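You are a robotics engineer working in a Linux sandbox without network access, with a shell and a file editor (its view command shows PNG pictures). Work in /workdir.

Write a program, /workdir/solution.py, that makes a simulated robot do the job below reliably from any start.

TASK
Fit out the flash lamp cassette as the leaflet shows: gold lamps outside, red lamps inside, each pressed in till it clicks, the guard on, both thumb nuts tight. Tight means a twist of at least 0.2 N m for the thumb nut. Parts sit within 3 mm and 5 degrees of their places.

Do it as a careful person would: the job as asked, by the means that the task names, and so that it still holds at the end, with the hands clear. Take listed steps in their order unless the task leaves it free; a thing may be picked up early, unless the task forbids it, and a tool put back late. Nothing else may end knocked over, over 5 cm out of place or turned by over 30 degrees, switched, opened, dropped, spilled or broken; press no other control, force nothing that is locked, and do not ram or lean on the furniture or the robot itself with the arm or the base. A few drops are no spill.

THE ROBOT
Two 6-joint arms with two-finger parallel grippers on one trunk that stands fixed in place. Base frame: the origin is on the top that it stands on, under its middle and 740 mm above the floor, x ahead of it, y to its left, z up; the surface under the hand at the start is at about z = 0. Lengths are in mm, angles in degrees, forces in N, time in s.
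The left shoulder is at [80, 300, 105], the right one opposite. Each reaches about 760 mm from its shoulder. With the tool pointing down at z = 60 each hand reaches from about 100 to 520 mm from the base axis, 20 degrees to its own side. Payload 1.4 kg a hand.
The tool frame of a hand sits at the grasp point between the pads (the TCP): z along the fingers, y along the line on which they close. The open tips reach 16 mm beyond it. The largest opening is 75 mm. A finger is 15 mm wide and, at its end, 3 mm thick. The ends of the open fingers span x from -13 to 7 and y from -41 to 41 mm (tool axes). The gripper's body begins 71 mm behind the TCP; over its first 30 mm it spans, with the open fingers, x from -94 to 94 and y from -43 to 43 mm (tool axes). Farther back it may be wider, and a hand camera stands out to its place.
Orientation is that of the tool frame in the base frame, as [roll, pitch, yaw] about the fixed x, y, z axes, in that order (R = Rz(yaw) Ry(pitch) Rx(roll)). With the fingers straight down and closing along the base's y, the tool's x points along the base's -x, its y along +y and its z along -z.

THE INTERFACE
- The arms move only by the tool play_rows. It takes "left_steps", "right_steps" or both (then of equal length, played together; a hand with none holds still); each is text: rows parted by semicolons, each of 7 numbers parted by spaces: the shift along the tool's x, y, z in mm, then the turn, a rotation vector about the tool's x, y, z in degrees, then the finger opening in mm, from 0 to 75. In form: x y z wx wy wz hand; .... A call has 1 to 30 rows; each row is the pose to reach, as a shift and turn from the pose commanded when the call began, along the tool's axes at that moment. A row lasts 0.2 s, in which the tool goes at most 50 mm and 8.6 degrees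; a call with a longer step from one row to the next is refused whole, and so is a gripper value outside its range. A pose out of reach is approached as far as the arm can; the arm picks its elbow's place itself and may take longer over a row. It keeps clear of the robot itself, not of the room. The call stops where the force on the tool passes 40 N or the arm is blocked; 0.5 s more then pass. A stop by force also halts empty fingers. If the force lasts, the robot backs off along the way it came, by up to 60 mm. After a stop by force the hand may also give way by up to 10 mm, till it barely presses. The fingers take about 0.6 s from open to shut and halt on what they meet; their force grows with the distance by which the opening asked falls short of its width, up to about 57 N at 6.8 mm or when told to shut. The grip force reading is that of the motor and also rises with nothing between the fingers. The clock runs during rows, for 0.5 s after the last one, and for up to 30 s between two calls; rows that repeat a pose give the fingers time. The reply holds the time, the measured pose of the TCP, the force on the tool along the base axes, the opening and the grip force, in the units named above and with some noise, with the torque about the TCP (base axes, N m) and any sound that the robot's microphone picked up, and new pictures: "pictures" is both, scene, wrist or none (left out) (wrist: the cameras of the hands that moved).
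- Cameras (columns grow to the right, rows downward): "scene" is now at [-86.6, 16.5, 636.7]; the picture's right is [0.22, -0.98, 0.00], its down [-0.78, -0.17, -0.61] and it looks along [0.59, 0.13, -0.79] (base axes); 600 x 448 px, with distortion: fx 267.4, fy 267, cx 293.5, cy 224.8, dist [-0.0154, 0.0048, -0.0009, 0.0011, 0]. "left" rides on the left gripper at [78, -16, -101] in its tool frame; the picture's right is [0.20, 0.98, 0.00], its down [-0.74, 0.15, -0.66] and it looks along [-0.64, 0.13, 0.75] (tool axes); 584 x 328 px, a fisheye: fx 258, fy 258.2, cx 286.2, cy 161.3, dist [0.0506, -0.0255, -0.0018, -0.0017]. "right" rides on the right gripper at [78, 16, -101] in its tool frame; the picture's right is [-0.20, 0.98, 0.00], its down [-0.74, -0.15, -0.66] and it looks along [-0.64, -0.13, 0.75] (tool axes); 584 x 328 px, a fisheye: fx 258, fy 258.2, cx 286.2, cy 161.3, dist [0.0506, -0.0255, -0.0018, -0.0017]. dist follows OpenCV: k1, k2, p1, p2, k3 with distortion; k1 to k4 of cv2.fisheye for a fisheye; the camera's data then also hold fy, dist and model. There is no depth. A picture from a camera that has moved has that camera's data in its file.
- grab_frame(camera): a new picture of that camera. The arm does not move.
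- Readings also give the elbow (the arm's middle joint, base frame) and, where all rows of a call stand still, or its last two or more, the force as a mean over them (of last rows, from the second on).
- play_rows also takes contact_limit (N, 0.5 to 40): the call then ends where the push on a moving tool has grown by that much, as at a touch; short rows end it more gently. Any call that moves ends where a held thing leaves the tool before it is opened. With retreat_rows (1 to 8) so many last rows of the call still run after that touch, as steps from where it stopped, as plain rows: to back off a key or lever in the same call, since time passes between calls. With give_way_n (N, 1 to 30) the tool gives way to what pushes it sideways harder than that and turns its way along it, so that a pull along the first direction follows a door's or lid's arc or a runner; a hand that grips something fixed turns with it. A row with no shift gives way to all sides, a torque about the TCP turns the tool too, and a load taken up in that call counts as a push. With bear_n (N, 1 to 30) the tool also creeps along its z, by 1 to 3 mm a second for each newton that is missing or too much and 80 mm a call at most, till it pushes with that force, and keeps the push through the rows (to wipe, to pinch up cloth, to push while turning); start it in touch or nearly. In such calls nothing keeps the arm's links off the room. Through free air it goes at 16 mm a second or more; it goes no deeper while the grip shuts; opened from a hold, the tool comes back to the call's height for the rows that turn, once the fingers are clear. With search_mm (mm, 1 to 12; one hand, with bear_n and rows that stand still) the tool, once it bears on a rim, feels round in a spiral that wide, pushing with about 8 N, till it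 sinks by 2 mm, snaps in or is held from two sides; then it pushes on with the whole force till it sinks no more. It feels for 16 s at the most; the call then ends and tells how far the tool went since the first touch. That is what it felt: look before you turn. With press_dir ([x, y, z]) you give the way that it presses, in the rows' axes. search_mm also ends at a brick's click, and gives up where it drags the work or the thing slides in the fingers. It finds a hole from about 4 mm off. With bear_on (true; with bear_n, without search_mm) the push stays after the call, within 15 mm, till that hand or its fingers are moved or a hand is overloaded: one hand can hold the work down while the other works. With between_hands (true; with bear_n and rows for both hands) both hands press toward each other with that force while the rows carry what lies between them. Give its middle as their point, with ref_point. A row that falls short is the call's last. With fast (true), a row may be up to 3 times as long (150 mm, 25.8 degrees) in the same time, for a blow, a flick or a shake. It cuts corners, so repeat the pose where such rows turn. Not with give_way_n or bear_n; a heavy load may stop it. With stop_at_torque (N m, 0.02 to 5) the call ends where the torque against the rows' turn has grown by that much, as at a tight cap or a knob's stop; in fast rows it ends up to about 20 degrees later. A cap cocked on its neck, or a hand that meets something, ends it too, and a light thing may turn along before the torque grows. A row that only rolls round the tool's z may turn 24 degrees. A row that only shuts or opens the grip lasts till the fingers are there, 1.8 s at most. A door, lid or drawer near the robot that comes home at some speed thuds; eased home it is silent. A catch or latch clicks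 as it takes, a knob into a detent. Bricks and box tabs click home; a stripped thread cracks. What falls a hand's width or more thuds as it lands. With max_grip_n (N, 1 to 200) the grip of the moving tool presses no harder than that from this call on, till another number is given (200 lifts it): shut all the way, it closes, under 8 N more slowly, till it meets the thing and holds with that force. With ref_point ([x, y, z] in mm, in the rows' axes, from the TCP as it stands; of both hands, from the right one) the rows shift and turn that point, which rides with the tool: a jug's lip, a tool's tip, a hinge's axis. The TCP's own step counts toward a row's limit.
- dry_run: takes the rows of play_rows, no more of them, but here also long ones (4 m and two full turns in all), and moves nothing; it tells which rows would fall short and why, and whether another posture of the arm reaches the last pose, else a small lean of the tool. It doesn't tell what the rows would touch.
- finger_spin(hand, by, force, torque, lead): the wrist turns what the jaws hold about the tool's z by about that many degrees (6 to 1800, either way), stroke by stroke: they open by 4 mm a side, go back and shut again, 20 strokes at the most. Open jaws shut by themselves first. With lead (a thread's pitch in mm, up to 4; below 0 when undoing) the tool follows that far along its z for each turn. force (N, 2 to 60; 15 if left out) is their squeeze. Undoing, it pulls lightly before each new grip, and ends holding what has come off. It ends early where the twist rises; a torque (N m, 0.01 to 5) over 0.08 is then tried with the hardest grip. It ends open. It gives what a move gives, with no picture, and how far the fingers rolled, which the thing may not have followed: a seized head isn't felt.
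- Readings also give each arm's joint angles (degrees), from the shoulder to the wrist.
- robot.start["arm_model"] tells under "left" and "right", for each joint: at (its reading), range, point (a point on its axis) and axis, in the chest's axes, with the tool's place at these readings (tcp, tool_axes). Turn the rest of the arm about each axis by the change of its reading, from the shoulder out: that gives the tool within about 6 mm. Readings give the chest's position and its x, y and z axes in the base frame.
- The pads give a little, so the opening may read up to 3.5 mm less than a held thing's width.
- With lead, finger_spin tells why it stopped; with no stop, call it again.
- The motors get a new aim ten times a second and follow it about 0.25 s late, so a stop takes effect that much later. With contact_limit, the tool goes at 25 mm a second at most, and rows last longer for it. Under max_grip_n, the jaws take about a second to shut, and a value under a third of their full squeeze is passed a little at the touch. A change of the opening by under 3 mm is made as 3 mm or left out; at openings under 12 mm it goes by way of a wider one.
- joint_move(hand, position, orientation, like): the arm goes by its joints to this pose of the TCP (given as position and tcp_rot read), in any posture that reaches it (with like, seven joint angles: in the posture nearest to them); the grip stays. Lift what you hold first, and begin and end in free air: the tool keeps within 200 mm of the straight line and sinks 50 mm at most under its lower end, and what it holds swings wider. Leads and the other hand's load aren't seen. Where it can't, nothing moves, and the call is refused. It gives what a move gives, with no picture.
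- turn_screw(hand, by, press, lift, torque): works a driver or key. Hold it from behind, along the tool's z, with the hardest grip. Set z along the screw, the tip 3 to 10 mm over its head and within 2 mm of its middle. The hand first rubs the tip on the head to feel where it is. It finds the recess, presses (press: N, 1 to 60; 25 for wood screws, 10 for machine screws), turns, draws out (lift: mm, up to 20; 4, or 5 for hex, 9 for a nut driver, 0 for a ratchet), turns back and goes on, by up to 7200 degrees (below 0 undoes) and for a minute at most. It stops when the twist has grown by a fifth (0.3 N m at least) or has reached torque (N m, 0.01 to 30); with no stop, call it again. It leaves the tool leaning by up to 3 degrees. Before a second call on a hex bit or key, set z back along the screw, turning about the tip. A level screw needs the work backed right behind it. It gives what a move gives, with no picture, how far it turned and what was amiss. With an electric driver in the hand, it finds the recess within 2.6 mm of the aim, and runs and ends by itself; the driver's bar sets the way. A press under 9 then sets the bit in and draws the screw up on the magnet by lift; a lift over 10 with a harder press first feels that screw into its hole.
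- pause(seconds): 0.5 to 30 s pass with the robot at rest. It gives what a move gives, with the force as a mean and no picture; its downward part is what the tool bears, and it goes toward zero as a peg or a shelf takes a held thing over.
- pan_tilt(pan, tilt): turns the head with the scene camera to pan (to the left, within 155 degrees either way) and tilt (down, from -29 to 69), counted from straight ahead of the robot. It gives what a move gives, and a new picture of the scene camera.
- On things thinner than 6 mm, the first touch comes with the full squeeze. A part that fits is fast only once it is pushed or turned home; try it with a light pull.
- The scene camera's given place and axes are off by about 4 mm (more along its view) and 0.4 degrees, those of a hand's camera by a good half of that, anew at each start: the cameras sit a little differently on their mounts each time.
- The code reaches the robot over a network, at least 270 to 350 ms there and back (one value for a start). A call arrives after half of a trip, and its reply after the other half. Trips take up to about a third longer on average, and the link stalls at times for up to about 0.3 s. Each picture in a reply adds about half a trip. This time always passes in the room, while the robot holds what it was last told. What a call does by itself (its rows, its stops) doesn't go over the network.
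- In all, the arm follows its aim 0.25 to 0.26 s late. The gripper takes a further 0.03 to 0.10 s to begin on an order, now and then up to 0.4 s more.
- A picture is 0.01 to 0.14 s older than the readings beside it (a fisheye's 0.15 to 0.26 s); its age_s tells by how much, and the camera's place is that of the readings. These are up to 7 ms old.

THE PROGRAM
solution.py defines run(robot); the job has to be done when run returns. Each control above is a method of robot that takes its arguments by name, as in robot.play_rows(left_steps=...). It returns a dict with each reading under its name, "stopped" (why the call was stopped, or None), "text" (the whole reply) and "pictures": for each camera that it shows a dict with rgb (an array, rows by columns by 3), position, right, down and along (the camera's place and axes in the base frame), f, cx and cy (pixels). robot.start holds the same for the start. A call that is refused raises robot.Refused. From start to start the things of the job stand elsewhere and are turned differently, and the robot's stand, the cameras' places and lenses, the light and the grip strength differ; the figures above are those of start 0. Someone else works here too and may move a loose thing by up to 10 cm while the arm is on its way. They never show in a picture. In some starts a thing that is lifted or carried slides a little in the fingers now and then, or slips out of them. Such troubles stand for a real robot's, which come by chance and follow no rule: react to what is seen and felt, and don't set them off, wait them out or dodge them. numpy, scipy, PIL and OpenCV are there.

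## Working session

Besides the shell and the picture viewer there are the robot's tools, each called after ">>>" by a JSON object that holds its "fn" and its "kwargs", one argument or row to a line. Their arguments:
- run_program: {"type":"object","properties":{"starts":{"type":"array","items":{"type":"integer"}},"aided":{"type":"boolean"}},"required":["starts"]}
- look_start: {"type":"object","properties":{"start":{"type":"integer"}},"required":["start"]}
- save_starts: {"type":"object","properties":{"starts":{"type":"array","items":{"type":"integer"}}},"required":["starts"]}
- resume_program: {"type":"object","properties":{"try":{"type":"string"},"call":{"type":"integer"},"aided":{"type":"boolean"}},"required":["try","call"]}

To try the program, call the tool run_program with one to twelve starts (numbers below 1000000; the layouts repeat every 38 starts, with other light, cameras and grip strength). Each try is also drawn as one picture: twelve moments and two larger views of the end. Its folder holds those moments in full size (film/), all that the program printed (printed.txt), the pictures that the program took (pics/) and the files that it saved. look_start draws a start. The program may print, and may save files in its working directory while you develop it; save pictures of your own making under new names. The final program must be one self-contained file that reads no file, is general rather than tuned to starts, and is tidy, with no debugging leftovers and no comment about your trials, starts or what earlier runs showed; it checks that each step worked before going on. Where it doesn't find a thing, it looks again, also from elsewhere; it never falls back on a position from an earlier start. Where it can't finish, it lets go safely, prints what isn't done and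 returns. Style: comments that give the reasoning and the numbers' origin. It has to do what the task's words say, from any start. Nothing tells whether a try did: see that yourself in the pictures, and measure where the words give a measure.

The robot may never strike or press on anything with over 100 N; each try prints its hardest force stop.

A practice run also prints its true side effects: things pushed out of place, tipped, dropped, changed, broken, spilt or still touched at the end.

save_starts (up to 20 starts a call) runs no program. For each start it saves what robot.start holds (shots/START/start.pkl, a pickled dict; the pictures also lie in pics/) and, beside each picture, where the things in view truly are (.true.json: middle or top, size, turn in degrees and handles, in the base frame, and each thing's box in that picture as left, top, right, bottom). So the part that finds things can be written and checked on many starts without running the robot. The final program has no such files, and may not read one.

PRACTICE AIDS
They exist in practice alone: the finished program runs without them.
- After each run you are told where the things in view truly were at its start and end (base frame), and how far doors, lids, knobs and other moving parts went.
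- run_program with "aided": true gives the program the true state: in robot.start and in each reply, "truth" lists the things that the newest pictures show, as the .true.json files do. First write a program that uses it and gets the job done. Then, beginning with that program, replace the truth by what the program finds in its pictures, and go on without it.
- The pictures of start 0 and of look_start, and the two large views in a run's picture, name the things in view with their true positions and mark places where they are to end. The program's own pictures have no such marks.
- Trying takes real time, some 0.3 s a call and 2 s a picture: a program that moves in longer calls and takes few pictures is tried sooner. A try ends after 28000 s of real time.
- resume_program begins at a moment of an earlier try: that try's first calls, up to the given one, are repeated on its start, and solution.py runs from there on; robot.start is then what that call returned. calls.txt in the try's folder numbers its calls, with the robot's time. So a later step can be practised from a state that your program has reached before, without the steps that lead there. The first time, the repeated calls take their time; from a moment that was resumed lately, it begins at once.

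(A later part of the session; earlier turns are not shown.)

View /workdir/v/a.png

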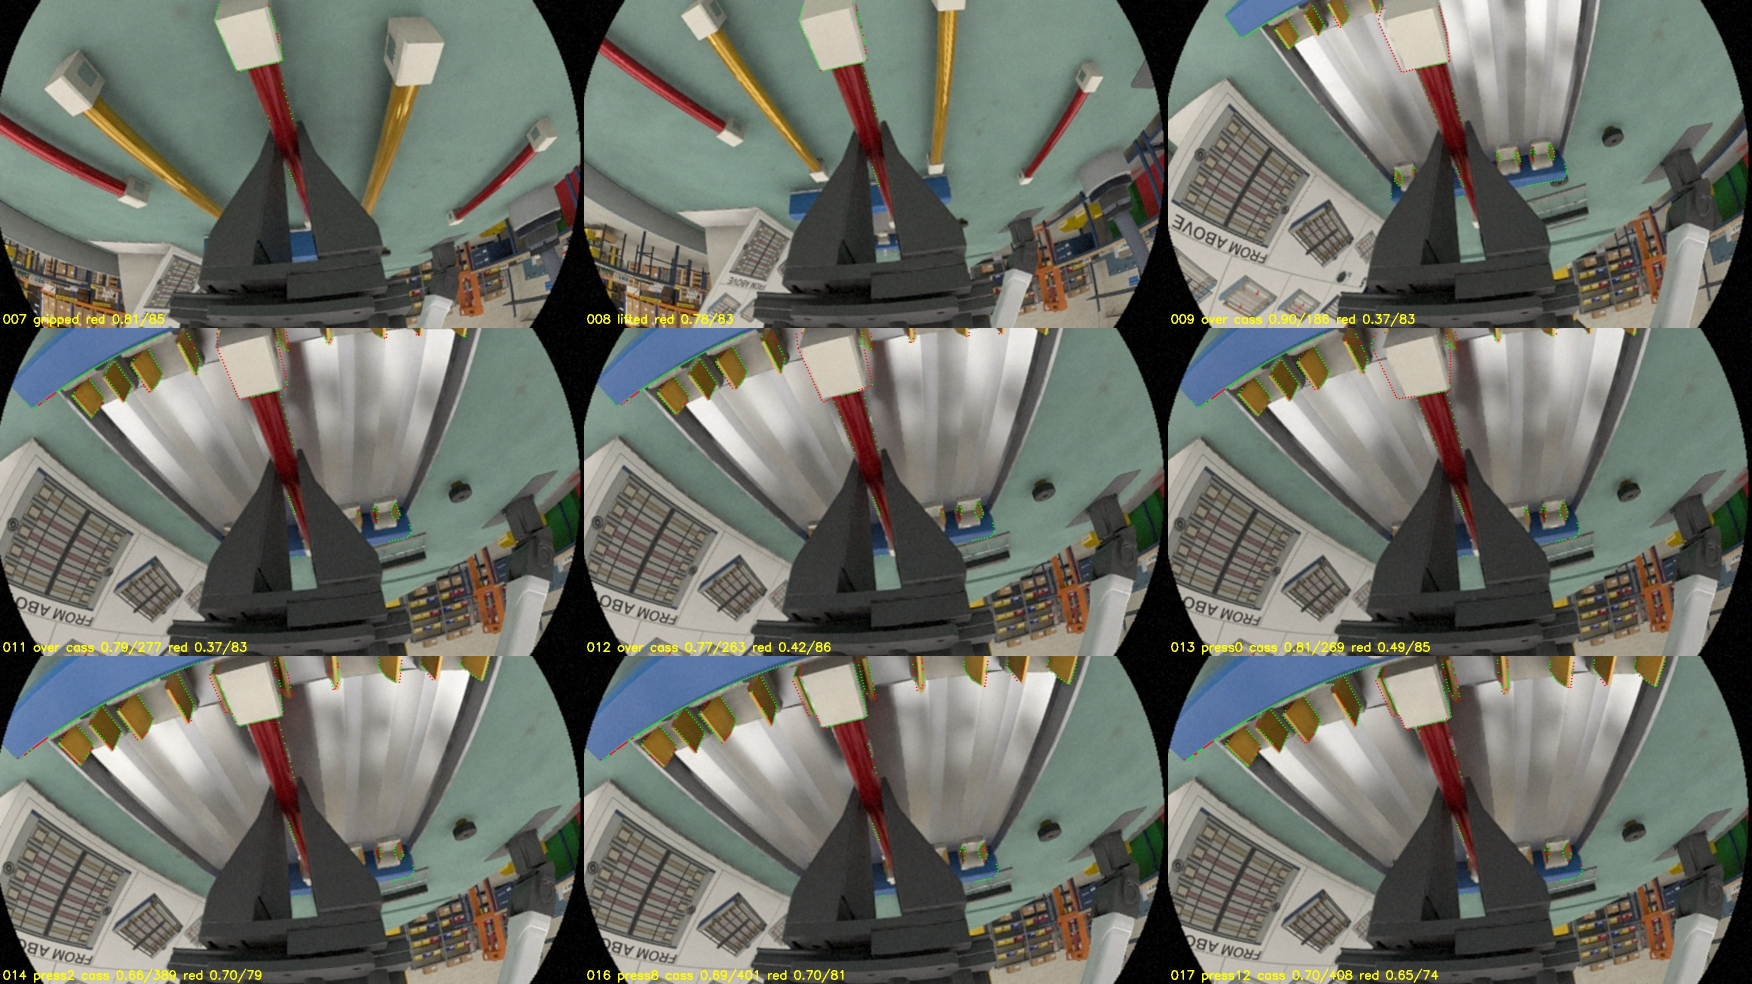

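```bash
cd /workdir && ls && wc -l src/* dev/*.py && cat src/a_geometry.py src/b_shapes.py
```

```text
dev
dump.py
pics
runs
shots
solution.py
src
start0
v
    96 src/a_geometry.py
   133 src/b_shapes.py
   173 src/c_vision.py
    75 src/d_linkage.py
   139 src/e_filter.py
    59 src/f_arm.py
   127 src/g_motion.py
    38 dev/arm0.py
    44 dev/cas0.py
    23 dev/devtools.py
     9 dev/draw.py
    31 dev/e1.py
    42 dev/e2.py
    25 dev/e3.py
    22 dev/e4.py
    64 dev/edge0.py
    19 dev/fake.py
    28 dev/fitdims.py
    45 dev/kin.py
    24 dev/kin2.py
     7 dev/km.py
    15 dev/lib.py
    14 dev/mont.py
    19 dev/t1.py
    25 dev/t10.py
    18 dev/t11.py
    24 dev/t12.py
    13 dev/t13.py
     9 dev/t14.py
    14 dev/t15.py
    13 dev/t16.py
     8 dev/t17.py
    10 dev/t18.py
    36 dev/t19.py
    36 dev/t2.py
    11 dev/t20.py
    26 dev/t21.py
    35 dev/t22.py
    33 dev/t23.py
    59 dev/t3.py
    13 dev/t4.py
    16 dev/t5.py
    36 dev/t6.py
    50 dev/t7.py
    56 dev/t8.py
    62 dev/t9.py
    28 dev/vis0.py
    39 dev/x1.py
    47 dev/x_common.py
  1988 total
"""Fit out the flash lamp cassette: red lamps, gold lamps, guard, thumb nuts.

The arms' readings are some degrees off, while the parts have about a millimetre
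of play. So every picture is matched, edge by edge, with 3-D models of the parts,
and one Kalman filter learns from these matches both where the parts are and how
each arm errs. A part is steered home with it and its seat in the same picture.

Units: mm, degrees, N. A pose is a 4 x 4 matrix. A "read" pose is one as the
motors tell it; all others are true poses in the base frame.
"""
import itertools

import cv2
import numpy as np
from scipy.ndimage import map_coordinates
from scipy.spatial import ConvexHull
from scipy.spatial.transform import Rotation


class Trouble(Exception):
    """A step did not work; the text says what was seen or felt."""


# ---------------------------------------------------------------- geometry
# These helpers take single values as well as stacks of them.

X, Y, Z = np.eye(3)


def turn(vector):
    """Rotation matrix of a rotation vector in degrees."""
    vector = np.asarray(vector, float)
    flat = Rotation.from_rotvec(vector.reshape(-1, 3), degrees=True).as_matrix()
    return flat.reshape(vector.shape + (3,))


def pose(place=(0, 0, 0), rotation=np.eye(3)):
    place, rotation = np.asarray(place, float), np.asarray(rotation, float)
    out = np.zeros(np.broadcast_shapes(place.shape[:-1], rotation.shape[:-2]) + (4, 4))
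    out[..., :3, :3], out[..., :3, 3], out[..., 3, 3] = rotation, place, 1
    return out


def flat_pose(x, y, z, yaw):
    return pose([x, y, z], turn(Z * yaw))


def inverse(frame):
    return np.linalg.inv(frame)


def carry(frame, points):
    """Points (n x 3) given in a frame, seen from outside that frame."""
    return points @ np.swapaxes(frame[..., :3, :3], -1, -2) + frame[..., None, :3, 3]


def nudge(six):
    """Pose from a shift and a rotation vector."""
    six = np.asarray(six, float)
    return pose(six[..., :3], turn(six[..., 3:]))


def gap(start, end):
    """Shift and rotation vector that lead from one pose to another, in the first one's axes."""
    step = inverse(start) @ end
    vector = Rotation.from_matrix(step[..., :3, :3].reshape(-1, 3, 3)).as_rotvec(degrees=True)
    return np.concatenate([step[..., :3, 3], vector.reshape(step.shape[:-2] + (3,))], -1)


def about(point, vector):
    """The motion that turns the world by a rotation vector about a point."""
    return pose(point, turn(vector)) @ pose(-np.asarray(point, float))


def raised(frame, height):
    return pose(np.multiply.outer(height, Z)) @ frame


def heading(vector):
    return np.degrees(np.arctan2(vector[..., 1], vector[..., 0]))


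def length(vector):
    return np.linalg.norm(vector, axis=-1)


def unit(vector):
    return vector / (length(vector)[..., None] + 1e-9)


def ramp(value, zero, one):
    return np.clip((value - zero) / (one - zero), 0, 1)


def grid(*axes):
    return np.array(list(itertools.product(*axes)), float)


# ---------------------------------------------------------------- the parts' shapes
# Sizes were measured from the hand cameras' pictures. In every part's own frame
# x runs along the lamps and z is up; z = 0 is its underside, for a lamp its axis.

SLOT_PITCH = 38.0
SEAT_Z = 24.0           # axis of a lamp that has clicked in
BAR_TOP = 40.5          # the blue end bars, on which the guard lies
STUD_X, STUD_TOP = 125.0, 54.0
LAMP_HALF, CAP_X, CAP_HALF_WIDTH, CAP_HALF_HEIGHT, TUBE_RADIUS = 108.0, 88.0, 8.0, 9.0, 5.25
STRIP_TOP, HANDLE_HALF, HANDLE_TOP = 1.5, 6.0, 20.0
NUT_RADIUS, NUT_TOP, COLLAR_TOP = 13.5, 18.0, 8.0
TIP = 16.0              # the fingers reach this far beyond the TCP
ENDS = (-1, 1)


def box(xs, ys, zs, round_off=0.0):
    """Corners of a box, or points on one with rounded edges."""
    if not round_off:
        return grid(xs, ys, zs)
    core = grid(*[(min(span) + round_off, max(span) - round_off) for span in (xs, ys, zs)])
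    ball = grid(*[(-1, 0, 1)] * 3)
    return (core[:, None] + round_off * unit(ball)).reshape(-1, 3)


def drum(radius, zs, x=0.0, sides=20):
    angles = np.linspace(0, 2 * np.pi, sides, endpoint=False)
    return np.array([(x + radius * np.cos(a), radius * np.sin(a), z) for a in angles for z in zs])


class Shape:
    """Convex pieces, each with the colour class it shows. Pieces of class "" only hide others."""

    def __init__(self, pieces):
        self.colours = np.array([colour for colour, _ in pieces])
        self.pieces = [points for _, points in pieces]
        planes, edges = [], []
        for number, (colour, points) in enumerate(pieces):
            hull = ConvexHull(points)
            planes.append(np.unique(hull.equations.round(5), axis=0))
            for face, neighbours in enumerate(hull.neighbors if colour else ()):
                for other in neighbours[neighbours > face]:
                    normals = hull.equations[[face, other], :3]
                    if normals[0] @ normals[1] < 0.9999:
                        ends = np.intersect1d(hull.simplices[face], hull.simplices[other])
                        edges.append([*points[ends], *normals, [number] * 3])
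        self.first_plane = np.cumsum([0] + [len(p) for p in planes[:-1]])
        self.planes = np.concatenate(planes)
        self.edges = np.array(edges).reshape(-1, 5, 3)

    def outline(self, eye, spacing):
        """Points on the pieces' outlines as seen from the eye, `spacing` radians apart,
        with the outward direction and the piece's number at each."""
        start, end, one, two, piece = self.edges.transpose(1, 0, 2)
        on_rim = ((eye - start) * one).sum(1) * ((eye - start) * two).sum(1) < 0
        sight = (start + end) / 2 - eye
        seen_length = on_rim * length(np.cross(end - start, sight)) / length(sight) ** 2
        marks = np.cumsum(seen_length)
        steps = np.arange(spacing / 2, marks[-1], spacing)
        edge = np.searchsorted(marks, steps)
        along = (start - end)[edge]
        points = end[edge] + along * ((marks[edge] - steps) / seen_length[edge])[:, None]
        outward = unit(np.cross(along, points - eye))
        outward *= np.sign((outward * (one + two)[edge]).sum(1))[:, None]
        return points, outward, piece[edge, 0].astype(int)

    def hit(self, eye, points):
        """What the rays from the eye through the points meet first: how far on
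        (1 is at the point, inf is nothing) and its colour class."""
        slope = (points - eye).astype(np.float32) @ self.planes[:, :3].T.astype(np.float32)
        slope[np.abs(slope) < 1e-6] = 1e-6
        cross = -(self.planes @ np.append(eye, 1)).astype(np.float32) / slope
        enter = np.maximum.reduceat(np.where(slope < 0, cross, 0), self.first_plane, axis=1)
        leave = np.minimum.reduceat(np.where(slope > 0, cross, np.inf), self.first_plane, axis=1)
        depth = np.where(leave > enter, enter, np.inf)
        return depth.min(1), self.colours[depth.argmin(1)]


def cassette_shape():
    section = [(8.8, 15.3), (10.8, 15.3), (8.5, 21.5), (10.8, 26.5), (12, 28.5)]    # a flared brass leaf
    pieces = [("", box((-135, 135), (-103, 103), (-9, 4)))]
    for end in ENDS:
        pieces.append(("blue", box((115 * end, 135 * end), (-104, 104), (-9, BAR_TOP), 3.2)))
        pieces.append(("", drum(3, (BAR_TOP, STUD_TOP), STUD_X * end, 8)))
        pieces.append(("", box((-115, 115), (102 * end, 104 * end), (0, 30))))
        for y in SLOT_PITCH * np.arange(-2, 3):
            pieces.append(("", box((86 * end, 114 * end), (y - 12, y + 12), (0, 15.3))))
            pieces.append(("", box((109 * end, 114 * end), (y - 11, y + 11), (0, 26))))
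            for side in ENDS:
                leaf = [(x * end, y + out * side, z) for x in (90.2, 106) for out, z in section]
                pieces.append(("gold", np.array(leaf)))
    return Shape(pieces)


def lamp_shape(colour):
    tube = drum(TUBE_RADIUS, (-CAP_X, CAP_X), sides=16)[:, ::-1]
    caps = [box((CAP_X * end, LAMP_HALF * end), (-CAP_HALF_WIDTH, CAP_HALF_WIDTH),
                (-CAP_HALF_HEIGHT, CAP_HALF_HEIGHT)) for end in ENDS]
    return Shape([(colour, tube)] + [("pale", cap) for cap in caps])


def guard_shape():
    pieces = [("dark", box((-HANDLE_HALF, HANDLE_HALF), (-98, 98), (4, HANDLE_TOP)))]
    for end in ENDS:
        pieces.append(("pale", box((115 * end, 135 * end), (-98, 98), (0, STRIP_TOP))))
        pieces.append(("hole", drum(3.6, (STRIP_TOP, STRIP_TOP + 0.1), STUD_X * end, 12)))
        pieces.append(("", box((60 * end - 1, 60 * end + 1), (-96, 96), (2, 4))))
    for y in SLOT_PITCH * np.arange(-2.5, 3):
        pieces.append(("", box((-115, 115), (y - 1, y + 1), (0, 2))))
    return Shape(pieces)


def nut_shape():
    return Shape([("dark", drum(NUT_RADIUS, (COLLAR_TOP, NUT_TOP), sides=24)),
                  ("", drum(7, (0, COLLAR_TOP), sides=10))])


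def finger_shape(side):
    """One finger, in the tool's axes, with its inner face at y = 0. Its tip is exact, to
    find the camera's place by; the rest, and the gripper's body, only mask the picture."""
    def slab(*levels):
        return np.concatenate([grid((back, front), (inner * side, outer * side), [z])
                               for z, back, front, inner, outer in levels])
    return Shape([("dark", slab((15.5, -4.5, 6, 0, 2.75), (-8.5, -25.75, 5.5, 0, 7.5))),
                  ("", slab((-8.5, -26, 6, 0, 8), (-30, -46, 6, 0, 17))),
                  ("", slab((-30, -46, 6, 0, 17), (-50, -62, 7, 0, 29), (-75, -94, 7, 0, 30))),
                  ("", slab((-69, -94, 8, -60, 30), (-110, -94, 8, -60, 30)))])


SHAPES = {"cassette": cassette_shape(), "red": lamp_shape("red"), "gold": lamp_shape("gold"),
          "guard": guard_shape(), "nut": nut_shape()}
FINGERS = {side: finger_shape(side) for side in ENDS}
```

```bash
cd /workdir && cat src/c_vision.py src/d_linkage.py
```

```text
# ---------------------------------------------------------------- pictures

TABLE_RGB = np.array([80.0, 100.0, 89.0])   # the green top in a camera without a cast


class View:
    """One picture: its lens, its colour classes and, as a function of the filter's
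    state, the camera's pose. `masks` are (shape, pose in the camera's axes) of the hand."""

    def __init__(self, picture, camera, state, masks=(), table=TABLE_RGB):
        self.camera, self.masks = camera, masks
        self.rgb = picture["rgb"].astype(np.float32)
        self.focal = np.array([picture["f"], picture["fy"]])
        self.middle = np.array([picture["cx"], picture["cy"]])
        self.dist, self.fisheye = picture["dist"], picture["model"] == "fisheye"
        self.usable = self._usable_pixels()
        self.table = self._table_colour(camera(state), table)
        self.classes = self._classes(cv2.GaussianBlur(self.rgb, (0, 0), 0.6) * TABLE_RGB / self.table)

    def pixels(self, points):
        """Picture positions of points given in the camera's axes (OpenCV's two lens models)."""
        side, depth, k = points[..., :2], points[..., 2], self.dist
        if self.fisheye:
            angle = np.arctan2(length(side), depth)
            a2 = np.minimum(angle, 1.4) ** 2
            spot = unit(side) * (angle * (1 + a2 * (k[0] + a2 * (k[1] + a2 * (k[2] + a2 * k[3])))))[..., None]
        else:
            spot = np.clip(side / np.maximum(depth, 1)[..., None], -2, 2)
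            r2 = (spot ** 2).sum(-1, keepdims=True)
            skew = np.array([k[3], k[2]])
            spot = spot * (1 + r2 * (k[0] + r2 * (k[1] + r2 * k[4])) + 2 * (spot @ skew)[..., None]) + r2 * skew
        return spot * self.focal + self.middle

    @staticmethod
    def sample(image, pixels):
        return map_coordinates(image, [pixels[..., 1], pixels[..., 0]], order=1)

    def _usable_pixels(self):
        """All but the rim, the fisheye's black corners and what the hand covers."""
        rows, columns = np.indices(self.rgb.shape[:2])
        usable = np.zeros(rows.shape, np.float32)
        usable[3:-3, 3:-3] = 1
        if self.fisheye:
            usable[np.hypot(columns - self.middle[0], rows - self.middle[1]) > 280] = 0
        for shape, frame in self.masks:
            for points in shape.pieces:
                # Straight edges bend in a fisheye, so their middles are projected too.
                middles = ((points[:, None] + points) / 2).reshape(-1, 3)
                outline = cv2.convexHull(self.pixels(carry(frame, middles)).round().astype(np.int32))
                cv2.fillConvexPoly(usable, outline, 0)
        return usable

    def _table_colour(self, camera, otherwise):
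        """Cast and exposure differ, so the greenish pixels that fall on the table set the white."""
        spots = self.pixels(carry(inverse(camera), grid(range(100, 620, 12), range(-450, 560, 12), [0])))
        spots = spots[self.sample(self.usable, spots) > 0.5].astype(int)
        colours = cv2.blur(self.rgb, (5, 5))[spots[:, 1], spots[:, 0]] + 1
        red, green, blue = np.log(colours).T
        excess = green - (red + blue) / 2       # 0.16 on the table under any cast, near 0 on grey
        on_table = (excess > 0.11) & (excess < 0.3) & (np.abs(red - blue) < 0.6) & (colours[:, 1] > 50)
        return np.median(colours[on_table], axis=0) if on_table.sum() > 100 else otherwise

    @staticmethod
    def _classes(rgb):
        """How well each pixel fits each colour class, from 0 to 1. The limits lie between the
        parts' colours: log(G/R), log(G/B) is (0.2, 0.1) on the table, (-1.5, -0.1) on a red
        lamp, (-0.3, 1.2) on brass or a gold lamp, (0.6, -0.6) on a bar and about 0 on grey."""
        red, green, blue = np.moveaxis(np.log(rgb + 8), -1, 0)
        level = rgb.mean(-1) / TABLE_RGB.mean()
        out = {"blue": ramp(blue - red, 0.35, 0.8) * ramp(blue - green, 0.05, 0.3),
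               "gold": ramp(green - blue, 0.2, 0.6) * ramp(red - green, 0.9, 0.6) * ramp(red - blue, 0.1, 0.4),
               "red": ramp(red - green, 0.1, 0.6) * ramp(green - blue, 0.6, 0.3)}
        plain = 1 - np.maximum.reduce(list(out.values()))
        out["table"] = plain * ramp(green - red, 0.07, 0.15) * ramp(level, 0.4, 0.55) * ramp(level, 1.8, 1.5)
        out["dark"] = plain * ramp(level, 0.85, 0.55) * (1 - out["table"])
        out["pale"] = plain * ramp(level, 0.6, 0.9) * (1 - out["table"])
        out["hole"] = 1 - out["pale"]
        return out

    def edges(self, spots, outward, colours, reach):
        """Seek where each spot's colour class ends, within its reach in pixels along its outward
        direction. Gives the distances and which of them were found."""
        most = np.ceil(reach.max(initial=1))
        steps = np.arange(-most - 1.5, most + 1.6, 0.5)
        lines = spots[:, None] + outward[:, None] * steps[:, None]
        profile = np.zeros(lines.shape[:2])
        for colour in set(colours):
            profile[colours == colour] = self.sample(self.classes[colour], lines[colours == colour])
        away = np.abs(steps[3:-3]) / reach[:, None]
        drop = (profile[:, :-6] - profile[:, 6:]) * (away <= 1)
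        best = (drop - 0.2 * away).argmax(1)
        distance = steps[3:-3][best]
        # To a fraction of a pixel, the edge is where the colour is half way between its sides.
        across = np.arange(-2, 2.1, 0.5)
        for _ in range(2):
            lines = spots[:, None] + outward[:, None] * (distance[:, None] + across)[..., None]
            rgb = np.stack([self.sample(self.rgb[..., c], lines) for c in range(3)], -1)
            rgb -= rgb[:, -1:]
            inner = np.clip((rgb * rgb[:, :1]).sum(2) / ((rgb[:, :1] ** 2).sum(2) + 1e-6), 0, 1)
            distance = distance + np.clip(0.25 * (inner[:, 1:] + inner[:, :-1]).sum(1) - 2, -1, 1)
        return distance, drop[np.arange(len(best)), best] > 0.4

    def plan_view(self, camera, xs, ys, z, colour):
        """A colour class laid on a level plane: 1 for it, -1 against it, 0 where unseen."""
        points = np.stack(np.broadcast_arrays(xs[:, None], ys[None], float(z)), -1)
        spots = self.pixels(carry(inverse(camera), points)).astype(np.float32)
        evidence = ((2 * self.classes[colour] - 1) * self.usable).astype(np.float32)
        return cv2.remap(evidence, spots[..., 0], spots[..., 1], cv2.INTER_LINEAR)


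def mirrored(xs, ys):
    return np.unique(np.concatenate([grid(xs, ys) * signs for signs in grid(ENDS, ENDS)]), axis=0)


def circle(radius, count):
    return drum(radius, [0], sides=count)[:, :2]


def lamp_pattern(colour):
    return [(0.35, colour, 1, mirrored(range(6, 84, 12), [0])),
            (0.30, "pale", 5, mirrored((93, 98, 103), [0])),
            (0.20, "table", 0, mirrored(range(10, 80, 20), [14])),
            (0.15, "table", 0, mirrored([124], (0, 6)))]


# What a part looks like from above: (weight, colour class, height, spots). A weight below
# zero wants the class absent. The weights of a pattern add up to 1, a perfect score.
PATTERNS = {
    "red": lamp_pattern("red"),
    "gold": lamp_pattern("gold"),
    "cassette": [(0.30, "blue", 38, mirrored((119, 131), range(10, 80, 15))),
                 (0.20, "blue", 38, mirrored((119, 125, 131), (90, 99))),
                 (-0.15, "blue", 38, mirrored((119, 125, 131), (112, 120))),
                 (-0.15, "blue", 42, mirrored((108, 142), range(10, 100, 20))),
                 (-0.20, "table", 20, mirrored(range(10, 80, 20), range(10, 100, 20)))],
    "guard": [(0.30, "dark", 15, mirrored([0], range(6, 95, 11))),
              (0.35, "pale", 1, mirrored((119, 131), range(10, 95, 14))),
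              (0.20, "table", 1, mirrored((32, 85, 105), (0, 38, 76))),
              (0.15, "table", 1, np.concatenate([mirrored([143], range(10, 95, 28)), mirrored((0, 125), [112])]))],
    "nut": [(0.5, "dark", 14, np.concatenate([circle(5, 4), circle(10, 8)])),
            (0.5, "table", 14, circle(24, 16))],
}


def search(view, camera, kind, level, low, high, count=1, step=3.0):
    """The best matches of a part's pattern between two corners, its frame at height `level`,
    as (score, pose), best first."""
    pattern = PATTERNS[kind]
    radius = max(length(spots).max() for *_, spots in pattern)
    rim = int(radius / step) + 1
    xs, ys = (np.arange(low[i] - rim * step, high[i] + rim * step, step) for i in (0, 1))
    layers = [view.plan_view(camera, xs, ys, level + z, colour) * (weight / len(spots))
              for weight, colour, z, spots in pattern]
    rows, columns = len(xs) - 2 * rim, len(ys) - 2 * rim
    best, best_yaw = np.full((rows, columns), -1, np.float32), np.zeros((rows, columns))
    for yaw in [0] if kind == "nut" else np.arange(0, 180, 2.0):
        score = np.zeros_like(best)
        for layer, (*_, spots) in zip(layers, pattern):
            for i, j in (spots @ turn(Z * yaw)[:2, :2].T / step).round().astype(int) + rim:
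                score += layer[i:i + rows, j:j + columns]
        best_yaw[score > best] = yaw
        best = np.maximum(best, score)
    found = []
    for _ in range(count):
        i, j = np.unravel_index(best.argmax(), best.shape)
        found.append((float(best[i, j]), flat_pose(xs[i + rim], ys[j + rim], level, best_yaw[i, j])))
        # Strike out the weaker matches of the same part: those centred on its outline.
        spots = grid(xs[rim:rim + rows], ys[rim:rim + columns], [level])
        near = np.abs(carry(inverse(found[-1][1]), spots)[:, :2]) < (max(radius, 24), 20)
        best[near.all(1).reshape(best.shape)] = -1
    return found


# ---------------------------------------------------------------- an arm's geometry

class Linkage:
    """One arm as robot.start["arm_model"] gives it: base turn, three parallel pitch joints,
    wrist yaw and roll. (The model's third joint is locked.)"""

    JOINTS = [0, 1, 3, 4, 5, 6]
    SQUARE = np.array([0.0, 0, 90, 0, 90, 0])    # upper arm upright, all beyond it level

    def __init__(self, start, side):
        model, chest = start["arm_model"][side], np.array(start["chest position"], float)
        self.limits, self.at, self.points, axes = (
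            np.array(model[key], float)[self.JOINTS] for key in ("range", "at", "point", "axis"))
        self.points, self.axes = self.points + chest, unit(axes)
        self.tool = pose(model["tcp"] + chest, Rotation.from_matrix(np.array(model["tool_axes"]).T).as_matrix())
        # Restate the model in the square posture, where all axes lie along the base frame's.
        points, axes = self.joint_lines(self.SQUARE)
        tool = self.forward(self.SQUARE)
        self.at, self.points, self.axes = self.SQUARE, points, axes.round()
        self.tool = pose(tool[:3, 3], tool[:3, :3].round())
        self.foot = points[0] * (1, 1, 0)
        self.points[:5, 1], self.points[4:, 2] = self.foot[1], points[3, 2]
        self.points[5], self.points[2, 0] = self.points[4], points[1, 0]
        self.shoulder, self.upper, self.fore, self.link = np.diff(
            [self.foot, *self.points[1:5]], axis=0)[:, ::2]
        self.hand = (self.tool[:3, 3] - self.points[4]) @ self.tool[:3, :3]

    def _motions(self, angles):
        motions = [np.eye(4)]
        for point, axis, angle in zip(self.points, self.axes, np.moveaxis(angles - self.at, -1, 0)):
            motions.append(motions[-1] @ about(point, np.multiply.outer(angle, axis)))
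        return motions

    def forward(self, angles):
        return self._motions(angles)[-1] @ self.tool

    def joint_lines(self, angles):
        motions = np.array(self._motions(angles)[:6])
        return (carry(motions, self.points[:, None])[:, 0],
                (motions[:, :3, :3] @ self.axes[..., None])[..., 0])

    def solve(self, tool):
        """Joint angles for tool poses, elbow up; not numbers where out of reach."""
        axes = tool[..., :3, :3]
        wrist = tool[..., :3, 3] - axes @ self.hand - self.foot
        out = unit(wrist * (1, 1, 0))
        fingers = axes[..., 2]
        swing = np.arcsin(np.clip((fingers * np.cross(Z, out)).sum(-1), -1, 1))
        dip = np.arctan2(-fingers[..., 2], (fingers * out).sum(-1))
        ahead = length(wrist[..., :2]) - self.link[0] * np.cos(dip) - self.shoulder[0]
        above = wrist[..., 2] + self.link[0] * np.sin(dip) - self.shoulder[1]
        span, upper, fore = np.hypot(ahead, above), length(self.upper), length(self.fore)
        with np.errstate(invalid="ignore"):
            shoulder = np.arctan2(ahead, above) - np.arccos((upper ** 2 + span ** 2 - fore ** 2) / (2 * upper * span))
            elbow = np.arccos((span ** 2 - upper ** 2 - fore ** 2) / (2 * upper * fore))
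        elbow = elbow + np.arctan2(self.fore[1], self.fore[0]) - np.pi / 2
        back = out * np.sin(dip)[..., None] + np.multiply.outer(np.cos(dip), Z)
        roll = np.arctan2((axes[..., 1] * back).sum(-1), -(axes[..., 0] * back).sum(-1))
        angles = np.stack([np.radians(heading(out)), shoulder, elbow, dip - shoulder - elbow, swing, roll], -1)
        return self.SQUARE + np.degrees(angles) * self.axes.sum(1)

    def room(self, angles):
        """Degrees left to the nearest joint limit."""
        return np.nan_to_num(np.minimum(angles - self.limits[:, 0], self.limits[:, 1] - angles).min(-1), nan=-99)

    def weight_torques(self, angles):
        """Rough torque of the links' weight about each joint in N m, to which the sag is proportional."""
        points, axes = self.joint_lines(angles)
        hand = carry(self.forward(angles), np.array([[-25, 0, -80]]))[0]
        masses = [(1, 1.4, points[1:3].mean(0)), (2, 1.0, points[2:4].mean(0)),
                  (3, 0.45, points[3:5].mean(0)), (4, 0.4, points[5]), (5, 0.75, hand)]
        return sum(np.where(np.arange(6) <= joint, (np.cross(at - points, -Z) * axes).sum(1), 0) * kg * 0.0098
                   for joint, kg, at in masses)
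```

```bash
cd /workdir && cat src/e_filter.py src/f_arm.py src/g_motion.py
```

```text
# ---------------------------------------------------------------- the filter

class Filter:
    """Mean and covariance of all that is estimated, in blocks of numbers."""

    def __init__(self):
        self.x, self.cov = np.zeros(0), np.zeros((0, 0))

    def add(self, spread, mean=0.0):
        block = slice(len(self.x), len(self.x) + len(spread))
        self.x = np.append(self.x, np.broadcast_to(mean, len(spread)))
        self.cov = np.pad(self.cov, (0, len(spread)))
        self.loosen(block, spread)
        return block

    def loosen(self, block, spread, keep=1.0):
        """Keep a share of what is known of a block, and add new doubt."""
        self.x[block] *= keep
        self.cov[block] *= keep
        self.cov[:, block] *= keep
        self.cov[block, block] += np.diag(np.square(spread))

    @staticmethod
    def linearise(function, x):
        """A pose that depends on the state, and how a change of the state nudges it."""
        poses = function(x + 0.01 * np.eye(len(x) + 1, len(x), -1))
        return poses[0], gap(poses[0], poses[1:]).T / 0.01

    def solve(self, x, rows, misses):
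        """One Gauss-Newton step from x: the state that best fits the prior and
        misses + rows @ change = 0 (unit noise), and its covariance."""
        information = rows.T @ rows
        cov = self.cov @ np.linalg.inv(np.eye(len(x)) + information @ self.cov)
        return self.x + cov @ (information @ (x - self.x) - rows.T @ misses), (cov + cov.T) / 2


class Thing:
    """A part and its estimated pose, on the table or riding on a holder (an arm or another part)."""

    def __init__(self, estimate, kind, shape=None):
        self.estimate, self.kind, self.shape = estimate, kind, shape or SHAPES[kind]
        self.block = estimate.add(np.zeros(6))
        self.frame = self.holder = None

    def put(self, frame, spread, holder=None):
        """Set its pose, in the holder's frame if it has one, and the doubt about that pose."""
        self.frame, self.holder = frame, holder
        self.estimate.loosen(self.block, spread, keep=0)

    def doubt(self, spread):
        self.estimate.loosen(self.block, spread)

    def local(self, x=None):
        return self.frame @ nudge((self.estimate.x if x is None else x)[..., self.block])

    def at(self, x=None):
        return self.holder.at(x) @ self.local(x) if self.holder else self.local(x)


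def visible_outline(view, thing, others, x):
    """The points of a thing's outline that the picture should show as colour edges:
    the points, their pixels, the outward directions there and the colour classes."""
    camera = view.camera(x)
    frame = inverse(camera) @ thing.at(x)
    eye = inverse(frame)[:3, 3]
    pixel = 1 / view.focal[0]
    points, outward, piece = thing.shape.outline(eye, 3 * pixel)
    outward = outward * (length(points - eye) * pixel)[:, None]     # now about a pixel long
    colours = thing.shape.colours[piece]
    probes = np.concatenate([points - 1.5 * outward, points + 2.5 * outward])
    depth, colour = thing.shape.hit(eye, probes)
    for other in others:
        into = inverse(other.at(x)) @ thing.at(x)
        other_depth, other_colour = other.shape.hit(carry(into, eye[None])[0], carry(into, probes))
        colour, depth = np.where(other_depth < depth, other_colour, colour), np.minimum(other_depth, depth)
    (inner, outer), outer_depth = np.split(colour, 2), depth[len(points):]
    seen = (inner == colours) & (outer_depth > 0.98) & ((outer != colours) | np.isinf(outer_depth))
    spots = view.pixels(carry(frame, points))
    across = unit(view.pixels(carry(frame, points + outward)) - spots)
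    # Seen at a slant, the outward direction is no longer square to the edge; make it so.
    along = unit(view.pixels(carry(frame, points + np.cross(unit(points - eye), outward))) - spots)
    across = unit(across - along * (across * along).sum(1, keepdims=True))
    if thing.kind != "finger":
        seen &= np.minimum(*(view.sample(view.usable, spots + 3 * side * across) for side in ENDS)) > 0.9
    return points[seen], spots[seen], across[seen], colours[seen]


def edge_rows(view, thing, points, across, x):
    """Where outline points fall in the picture at state x, and how a change of the state
    moves them across their edges."""
    frame, by_state = Filter.linearise(lambda s: inverse(view.camera(s)) @ thing.at(s), x)
    spots = view.pixels(carry(frame @ nudge(0.01 * np.eye(7, 6, -1)), points))
    return spots[0], ((spots[1:] - spots[0]) * across).sum(2).T / 0.01 @ by_state


def match(estimate, view, things, scenery, hints=()):
    """Fit the things' outlines to a picture's edges and update the filter with those that fit.
    `scenery` may hide them. `hints` are (thing, pose in the camera's axes) as a search found
    them; the fit then starts from there. Gives the things that fitted."""
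    x = estimate.x.copy()
    for _ in range(3 if hints else 0):
        rows, misses = [], []
        for thing, found in hints:
            frame, by_state = estimate.linearise(lambda s: inverse(view.camera(s)) @ thing.at(s), x)
            doubt = np.array([2, 2, 8, 3, 3, 2])    # a search tells x, y and yaw better than the rest
            rows.append(by_state / doubt[:, None])
            misses.append(gap(found, frame) / doubt)
        x = estimate.solve(x, np.concatenate(rows), np.concatenate(misses))[0]
    shares, cov = {}, estimate.cov
    for most in (10, 6, 3, 2):
        pairs = []
        for thing in things:
            others = [other for other in {*things, *scenery} if other is not thing and other.kind != "finger"]
            points, spots, across, colours = visible_outline(view, thing, others, x)
            rows = edge_rows(view, thing, points, across, x)[1]
            doubt = np.sqrt(np.maximum((rows @ estimate.cov * rows).sum(1), 0))
            distance, found = view.edges(spots, across, colours, np.minimum(2 + 2.5 * doubt, most))
            shares[thing] = (found & (np.abs(distance) < 1.2)).sum() / max(len(found), 12)
            pairs.append((thing, points[found], across[found], (spots + across * distance[:, None])[found]))
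            thing.seen = (spots, across, colours, distance, found, points, shares[thing])  # DEV
        for _ in range(2):
            all_rows, all_misses = [], []
            for thing, points, across, targets in pairs:
                spots, rows = edge_rows(view, thing, points, across, x)
                misses = ((spots - targets) * across).sum(1)
                # Neighbouring points err alike: a thing's points count as 30 good to 0.5 pixels.
                # Far ones count less, as they may belong to some other edge.
                weight = 1 / (0.5 * np.sqrt(max(len(points) / 30, 1) * (1 + (3 * misses / most) ** 2)))
                all_rows.append(rows * weight[:, None])
                all_misses.append(misses * weight)
            x, cov = estimate.solve(x, np.concatenate(all_rows), np.concatenate(all_misses))
    good = [thing for thing in things if shares[thing] >= 0.5]
    if len(good) == len(things):
        estimate.x, estimate.cov = x, cov
    elif good:
        return match(estimate, view, good, {*things, *scenery}, [hint for hint in hints if hint[0] in good])
    return good


# ---------------------------------------------------------------- an arm

# The hand cameras' usual places in the tool's axes: shift and rotation vector.
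MOUNTS = {"left": (78.27, -16.11, -100.57, -34.34, -27.97, 74.70),
          "right": (78.04, 16.29, -100.92, -29.51, -36.26, 96.82)}
SLACK = np.array([0.6, 0.6, 0.6, 0.15, 0.15, 0.15])     # what the error model leaves unexplained


class ArmErrors:
    """Where an arm's tool and camera truly are, given its readings."""

    def __init__(self, start, side, estimate):
        self.side, self.estimate, self.linkage = side, estimate, Linkage(start, side)
        self.offsets = estimate.add([3, 3, 3, 4, 3, 3])
        self.sag = estimate.add([0, 0.04, 0.05, 0.3, 0.3, 0], [0, 0.05, 0.05, 0.45, 0.45, 0])   # degrees per N m
        self.lash = estimate.add([0.06], -0.1)      # the base joint's link trails its motor
        self.stand = estimate.add([8, 4, 3, 0.6, 0.8, 0])
        self.mount = estimate.add([2, 2, 2, 0.25, 0.25, 0.25])
        self.slack = estimate.add(SLACK)
        self.fingers = [Thing(estimate, "finger", FINGERS[end]) for end in ENDS]
        self.angles, self.table = None, TABLE_RGB

    def note(self, reply, pull=0.0):
        """Take a reply's readings. `pull` is the way the base joint is being drawn, from -1 to 1."""
        self.read = pose(reply[self.side + "_position"],
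                         Rotation.from_euler("xyz", reply[self.side + "_tcp_rot"], degrees=True).as_matrix())
        self.width, self.pull = reply[self.side + "_gripper_width"], pull
        angles = self.linkage.solve(self.read)
        if self.angles is not None:
            keep = np.exp(-length(angles - self.angles) / 60)
            self.estimate.loosen(self.slack, SLACK * np.sqrt(1 - keep ** 2), keep)
        self.angles, self.torques = angles, self.linkage.weight_torques(angles)
        for end, finger in zip(ENDS, self.fingers):
            finger.put(pose(Y * end * self.width / 2), np.zeros(6), self)

    def _stand(self, x):
        return pose(self.linkage.foot) @ nudge(x[..., self.stand]) @ pose(-self.linkage.foot)

    def _joint_errors(self, x, torques):
        return x[..., self.offsets] + x[..., self.sag] * torques + x[..., self.lash] * self.pull * np.eye(6)[0]

    def at(self, x=None):
        """The tool's true pose now."""
        x = self.estimate.x if x is None else x
        tool = self.linkage.forward(self.angles + self._joint_errors(x, self.torques))
        return self._stand(x) @ tool @ nudge(x[..., self.slack])

    def camera(self, x):
        return self.at(x) @ nudge(MOUNTS[self.side]) @ nudge(x[..., self.mount])

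    def view(self, picture):
        x = self.estimate.x
        into_camera = inverse(self.camera(x))
        view = View(picture, self.camera, x, [(f.shape, into_camera @ f.at()) for f in self.fingers], self.table)
        self.table = view.table
        self.estimate.loosen(self.slack, SLACK / 4)
        return view


class Arm(ArmErrors):
    """Moves one arm to true poses."""

    ROW_MM, ROW_DEGREES, MOST_ROWS = 45.0, 8.0, 30      # a little inside play_rows' limits

    def __init__(self, robot, side, estimate):
        super().__init__(robot.start, side, estimate)
        self.robot, self.opening = robot, 75.0
        self.note(robot.start)
        self.command = self.read
        self.reply = robot.start

    def angles_for(self, tool):
        """The joint readings at which the tool truly is at this pose."""
        x = self.estimate.x
        tool = inverse(self._stand(x)) @ tool
        angles = self.linkage.solve(tool)
        if np.isnan(angles).any():
            raise Trouble(f"a pose is out of the {self.side} arm's reach")
        angles -= x[self.offsets] + x[self.sag] * self.linkage.weight_torques(angles)
        keep = np.exp(-length(angles - self.angles) / 60)
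        slack = self.linkage.forward(angles) @ inverse(nudge(keep * x[self.slack]))
        return np.where(np.isnan(self.linkage.solve(slack)), angles, self.linkage.solve(slack))

    def room(self, tools):
        """Degrees left to the nearest limit at these poses. Both count: the controller's,
        which go by the readings, and the joints' hard stops, which do not."""
        x = self.estimate.x
        angles = self.linkage.solve(inverse(self._stand(x)) @ tools)
        return np.minimum(self.linkage.room(angles), self.linkage.room(angles - x[self.offsets]))

    def near(self, tool, lean_cost=3.0):
        """The pose nearest to this one that the arm reaches with ease: drawn in or out, and
        with the tips leaned outward. A degree of lean counts as `lean_cost` mm."""
        out = unit((tool[:3, 3] - self.linkage.foot) * (1, 1, 0))
        draws, leans = grid(range(-80, 300, 5), range(0, 50, 2)).T
        poses = pose(np.outer(-draws, out)) @ about(tool[:3, 3], np.outer(leans, np.cross(out, Z))) @ tool
        cost = np.hypot(draws, lean_cost * leans) + 1000 * np.maximum(4 - self.room(poses), 0)
        return poses[cost.argmin()]

    def take(self, reply, trust=0.0):
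        """Take a reply. Rows count from the commanded pose, which is not reported. Moving our
        idea of it toward the reading also makes each move undo most of the last one's lag."""
        aim = self.linkage.solve(self.command)[0]
        self.note(reply)
        self.pull = np.clip(np.nan_to_num(aim - self.angles[0]) / 0.15, -1, 1)
        self.command = self.read @ nudge(trust * gap(self.read, self.command))
        self.reply = reply
        return reply

    def play(self, poses, opening=None, look=False, **options):
        """Play read poses as rows. Gives the last reply."""
        self.opening = self.opening if opening is None else opening
        for first in range(0, len(poses), self.MOST_ROWS):
            part = poses[first:first + self.MOST_ROWS]
            last = first + self.MOST_ROWS >= len(poses)
            options[self.side + "_steps"] = "; ".join(
                " ".join(f"{value:.2f}" for value in (*row, self.opening)) for row in gap(self.command, np.array(part)))
            reply = self.robot.play_rows(pictures="wrist" if look and last else "none", **options)
            self.command = part[-1]
            diverted = reply["stopped"] or "bear_n" in options
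            self.take(reply, trust=0.0 if diverted else 0.3 if last else 1.0)
            trace(self, reply, options)  # DEV
            if reply["stopped"]:
                break
        return reply

    def rows_along(self, poses, speed=1.0):
        """Rows that follow a finely given path, as fast as allowed, easing in and out."""
        steps = gap(poses[:-1], poses[1:])
        cost = np.cumsum(np.maximum(length(steps[:, :3]) / self.ROW_MM, length(steps[:, 3:]) / self.ROW_DEGREES)) / speed
        pace = np.r_[0.5, np.ones(int(cost[-1])), 0.5]
        marks = np.cumsum(pace) / pace.sum() * cost[-1]
        places = np.interp(marks, np.r_[0, cost], np.arange(len(poses)))
        before = np.minimum(places.astype(int), len(steps) - 1)
        return list(poses[before] @ nudge(steps[before] * (places - before)[:, None]))

    def dither(self, angles):
        """Friction holds the joints up to half a degree short. A fading shake lets them
        settle on the command, to about half a millimetre at the tool."""
        shake = 0.6 * np.linspace(1, 0.15, 8) * np.resize([1, -1], 8)
        return list(self.linkage.forward(angles + np.outer(shake, [1, 1, -1, 1, 1, 1])))

    def line_to(self, tool, speed=1.0):
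        share = np.linspace(0, 1, 12)[:, None]
        goal = self.linkage.forward(self.angles_for(tool))
        return self.rows_along(self.command @ nudge(share * gap(self.command, goal)), speed)

    def slide(self, tool, speed=0.5, settle=False, **options):
        """Go in a straight line."""
        rows = self.line_to(tool, speed)
        shake = self.dither(self.linkage.solve(rows[-1])) if settle else []
        return self.play(rows + shake + [rows[-1]] * 2, **options)

    def swing(self, *postures, speed=1.0, settle=False, **options):
        """Go by the joints through the postures."""
        postures = [self.angles, *postures]
        path = np.concatenate([np.linspace(a, b, 25) for a, b in zip(postures, postures[1:])])
        poses = self.linkage.forward(path)
        poses[0] = self.command
        rows = self.rows_along(poses, speed)
        shake = self.dither(postures[-1]) if settle else []
        return self.play(rows + shake + [rows[-1]] * 2, **options)

    def stay(self, rows=2, **options):
        return self.play([self.command] * rows, **options)

    def press(self, force, rows, **options):
        """Creep straight down until the tool pushes with this force."""
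        down = [round(float(value), 3) for value in -self.at()[2, :3]]
        return self.stay(rows, bear_n=force, press_dir=down, **options)

    def picture(self):
        """The hand camera's view, from the last reply if that has one."""
        pictures = self.reply.get("pictures") or {}
        if self.side not in pictures:
            pictures = self.robot.grab_frame(camera=self.side)["pictures"]
        return self.view(pictures[self.side])


def hand_pose(place, yaw, pitch=0.0, roll=0.0):
    """Fingers down and the camera looking toward `yaw`; then the tips swung that way by
    `pitch` and to the left by `roll`."""
    swing = turn(np.multiply.outer(yaw, Z)) @ turn(np.multiply.outer(roll, X)) @ turn(np.multiply.outer(pitch, -Y))
    return pose(place, swing @ np.diag([-1.0, 1, -1]))
```

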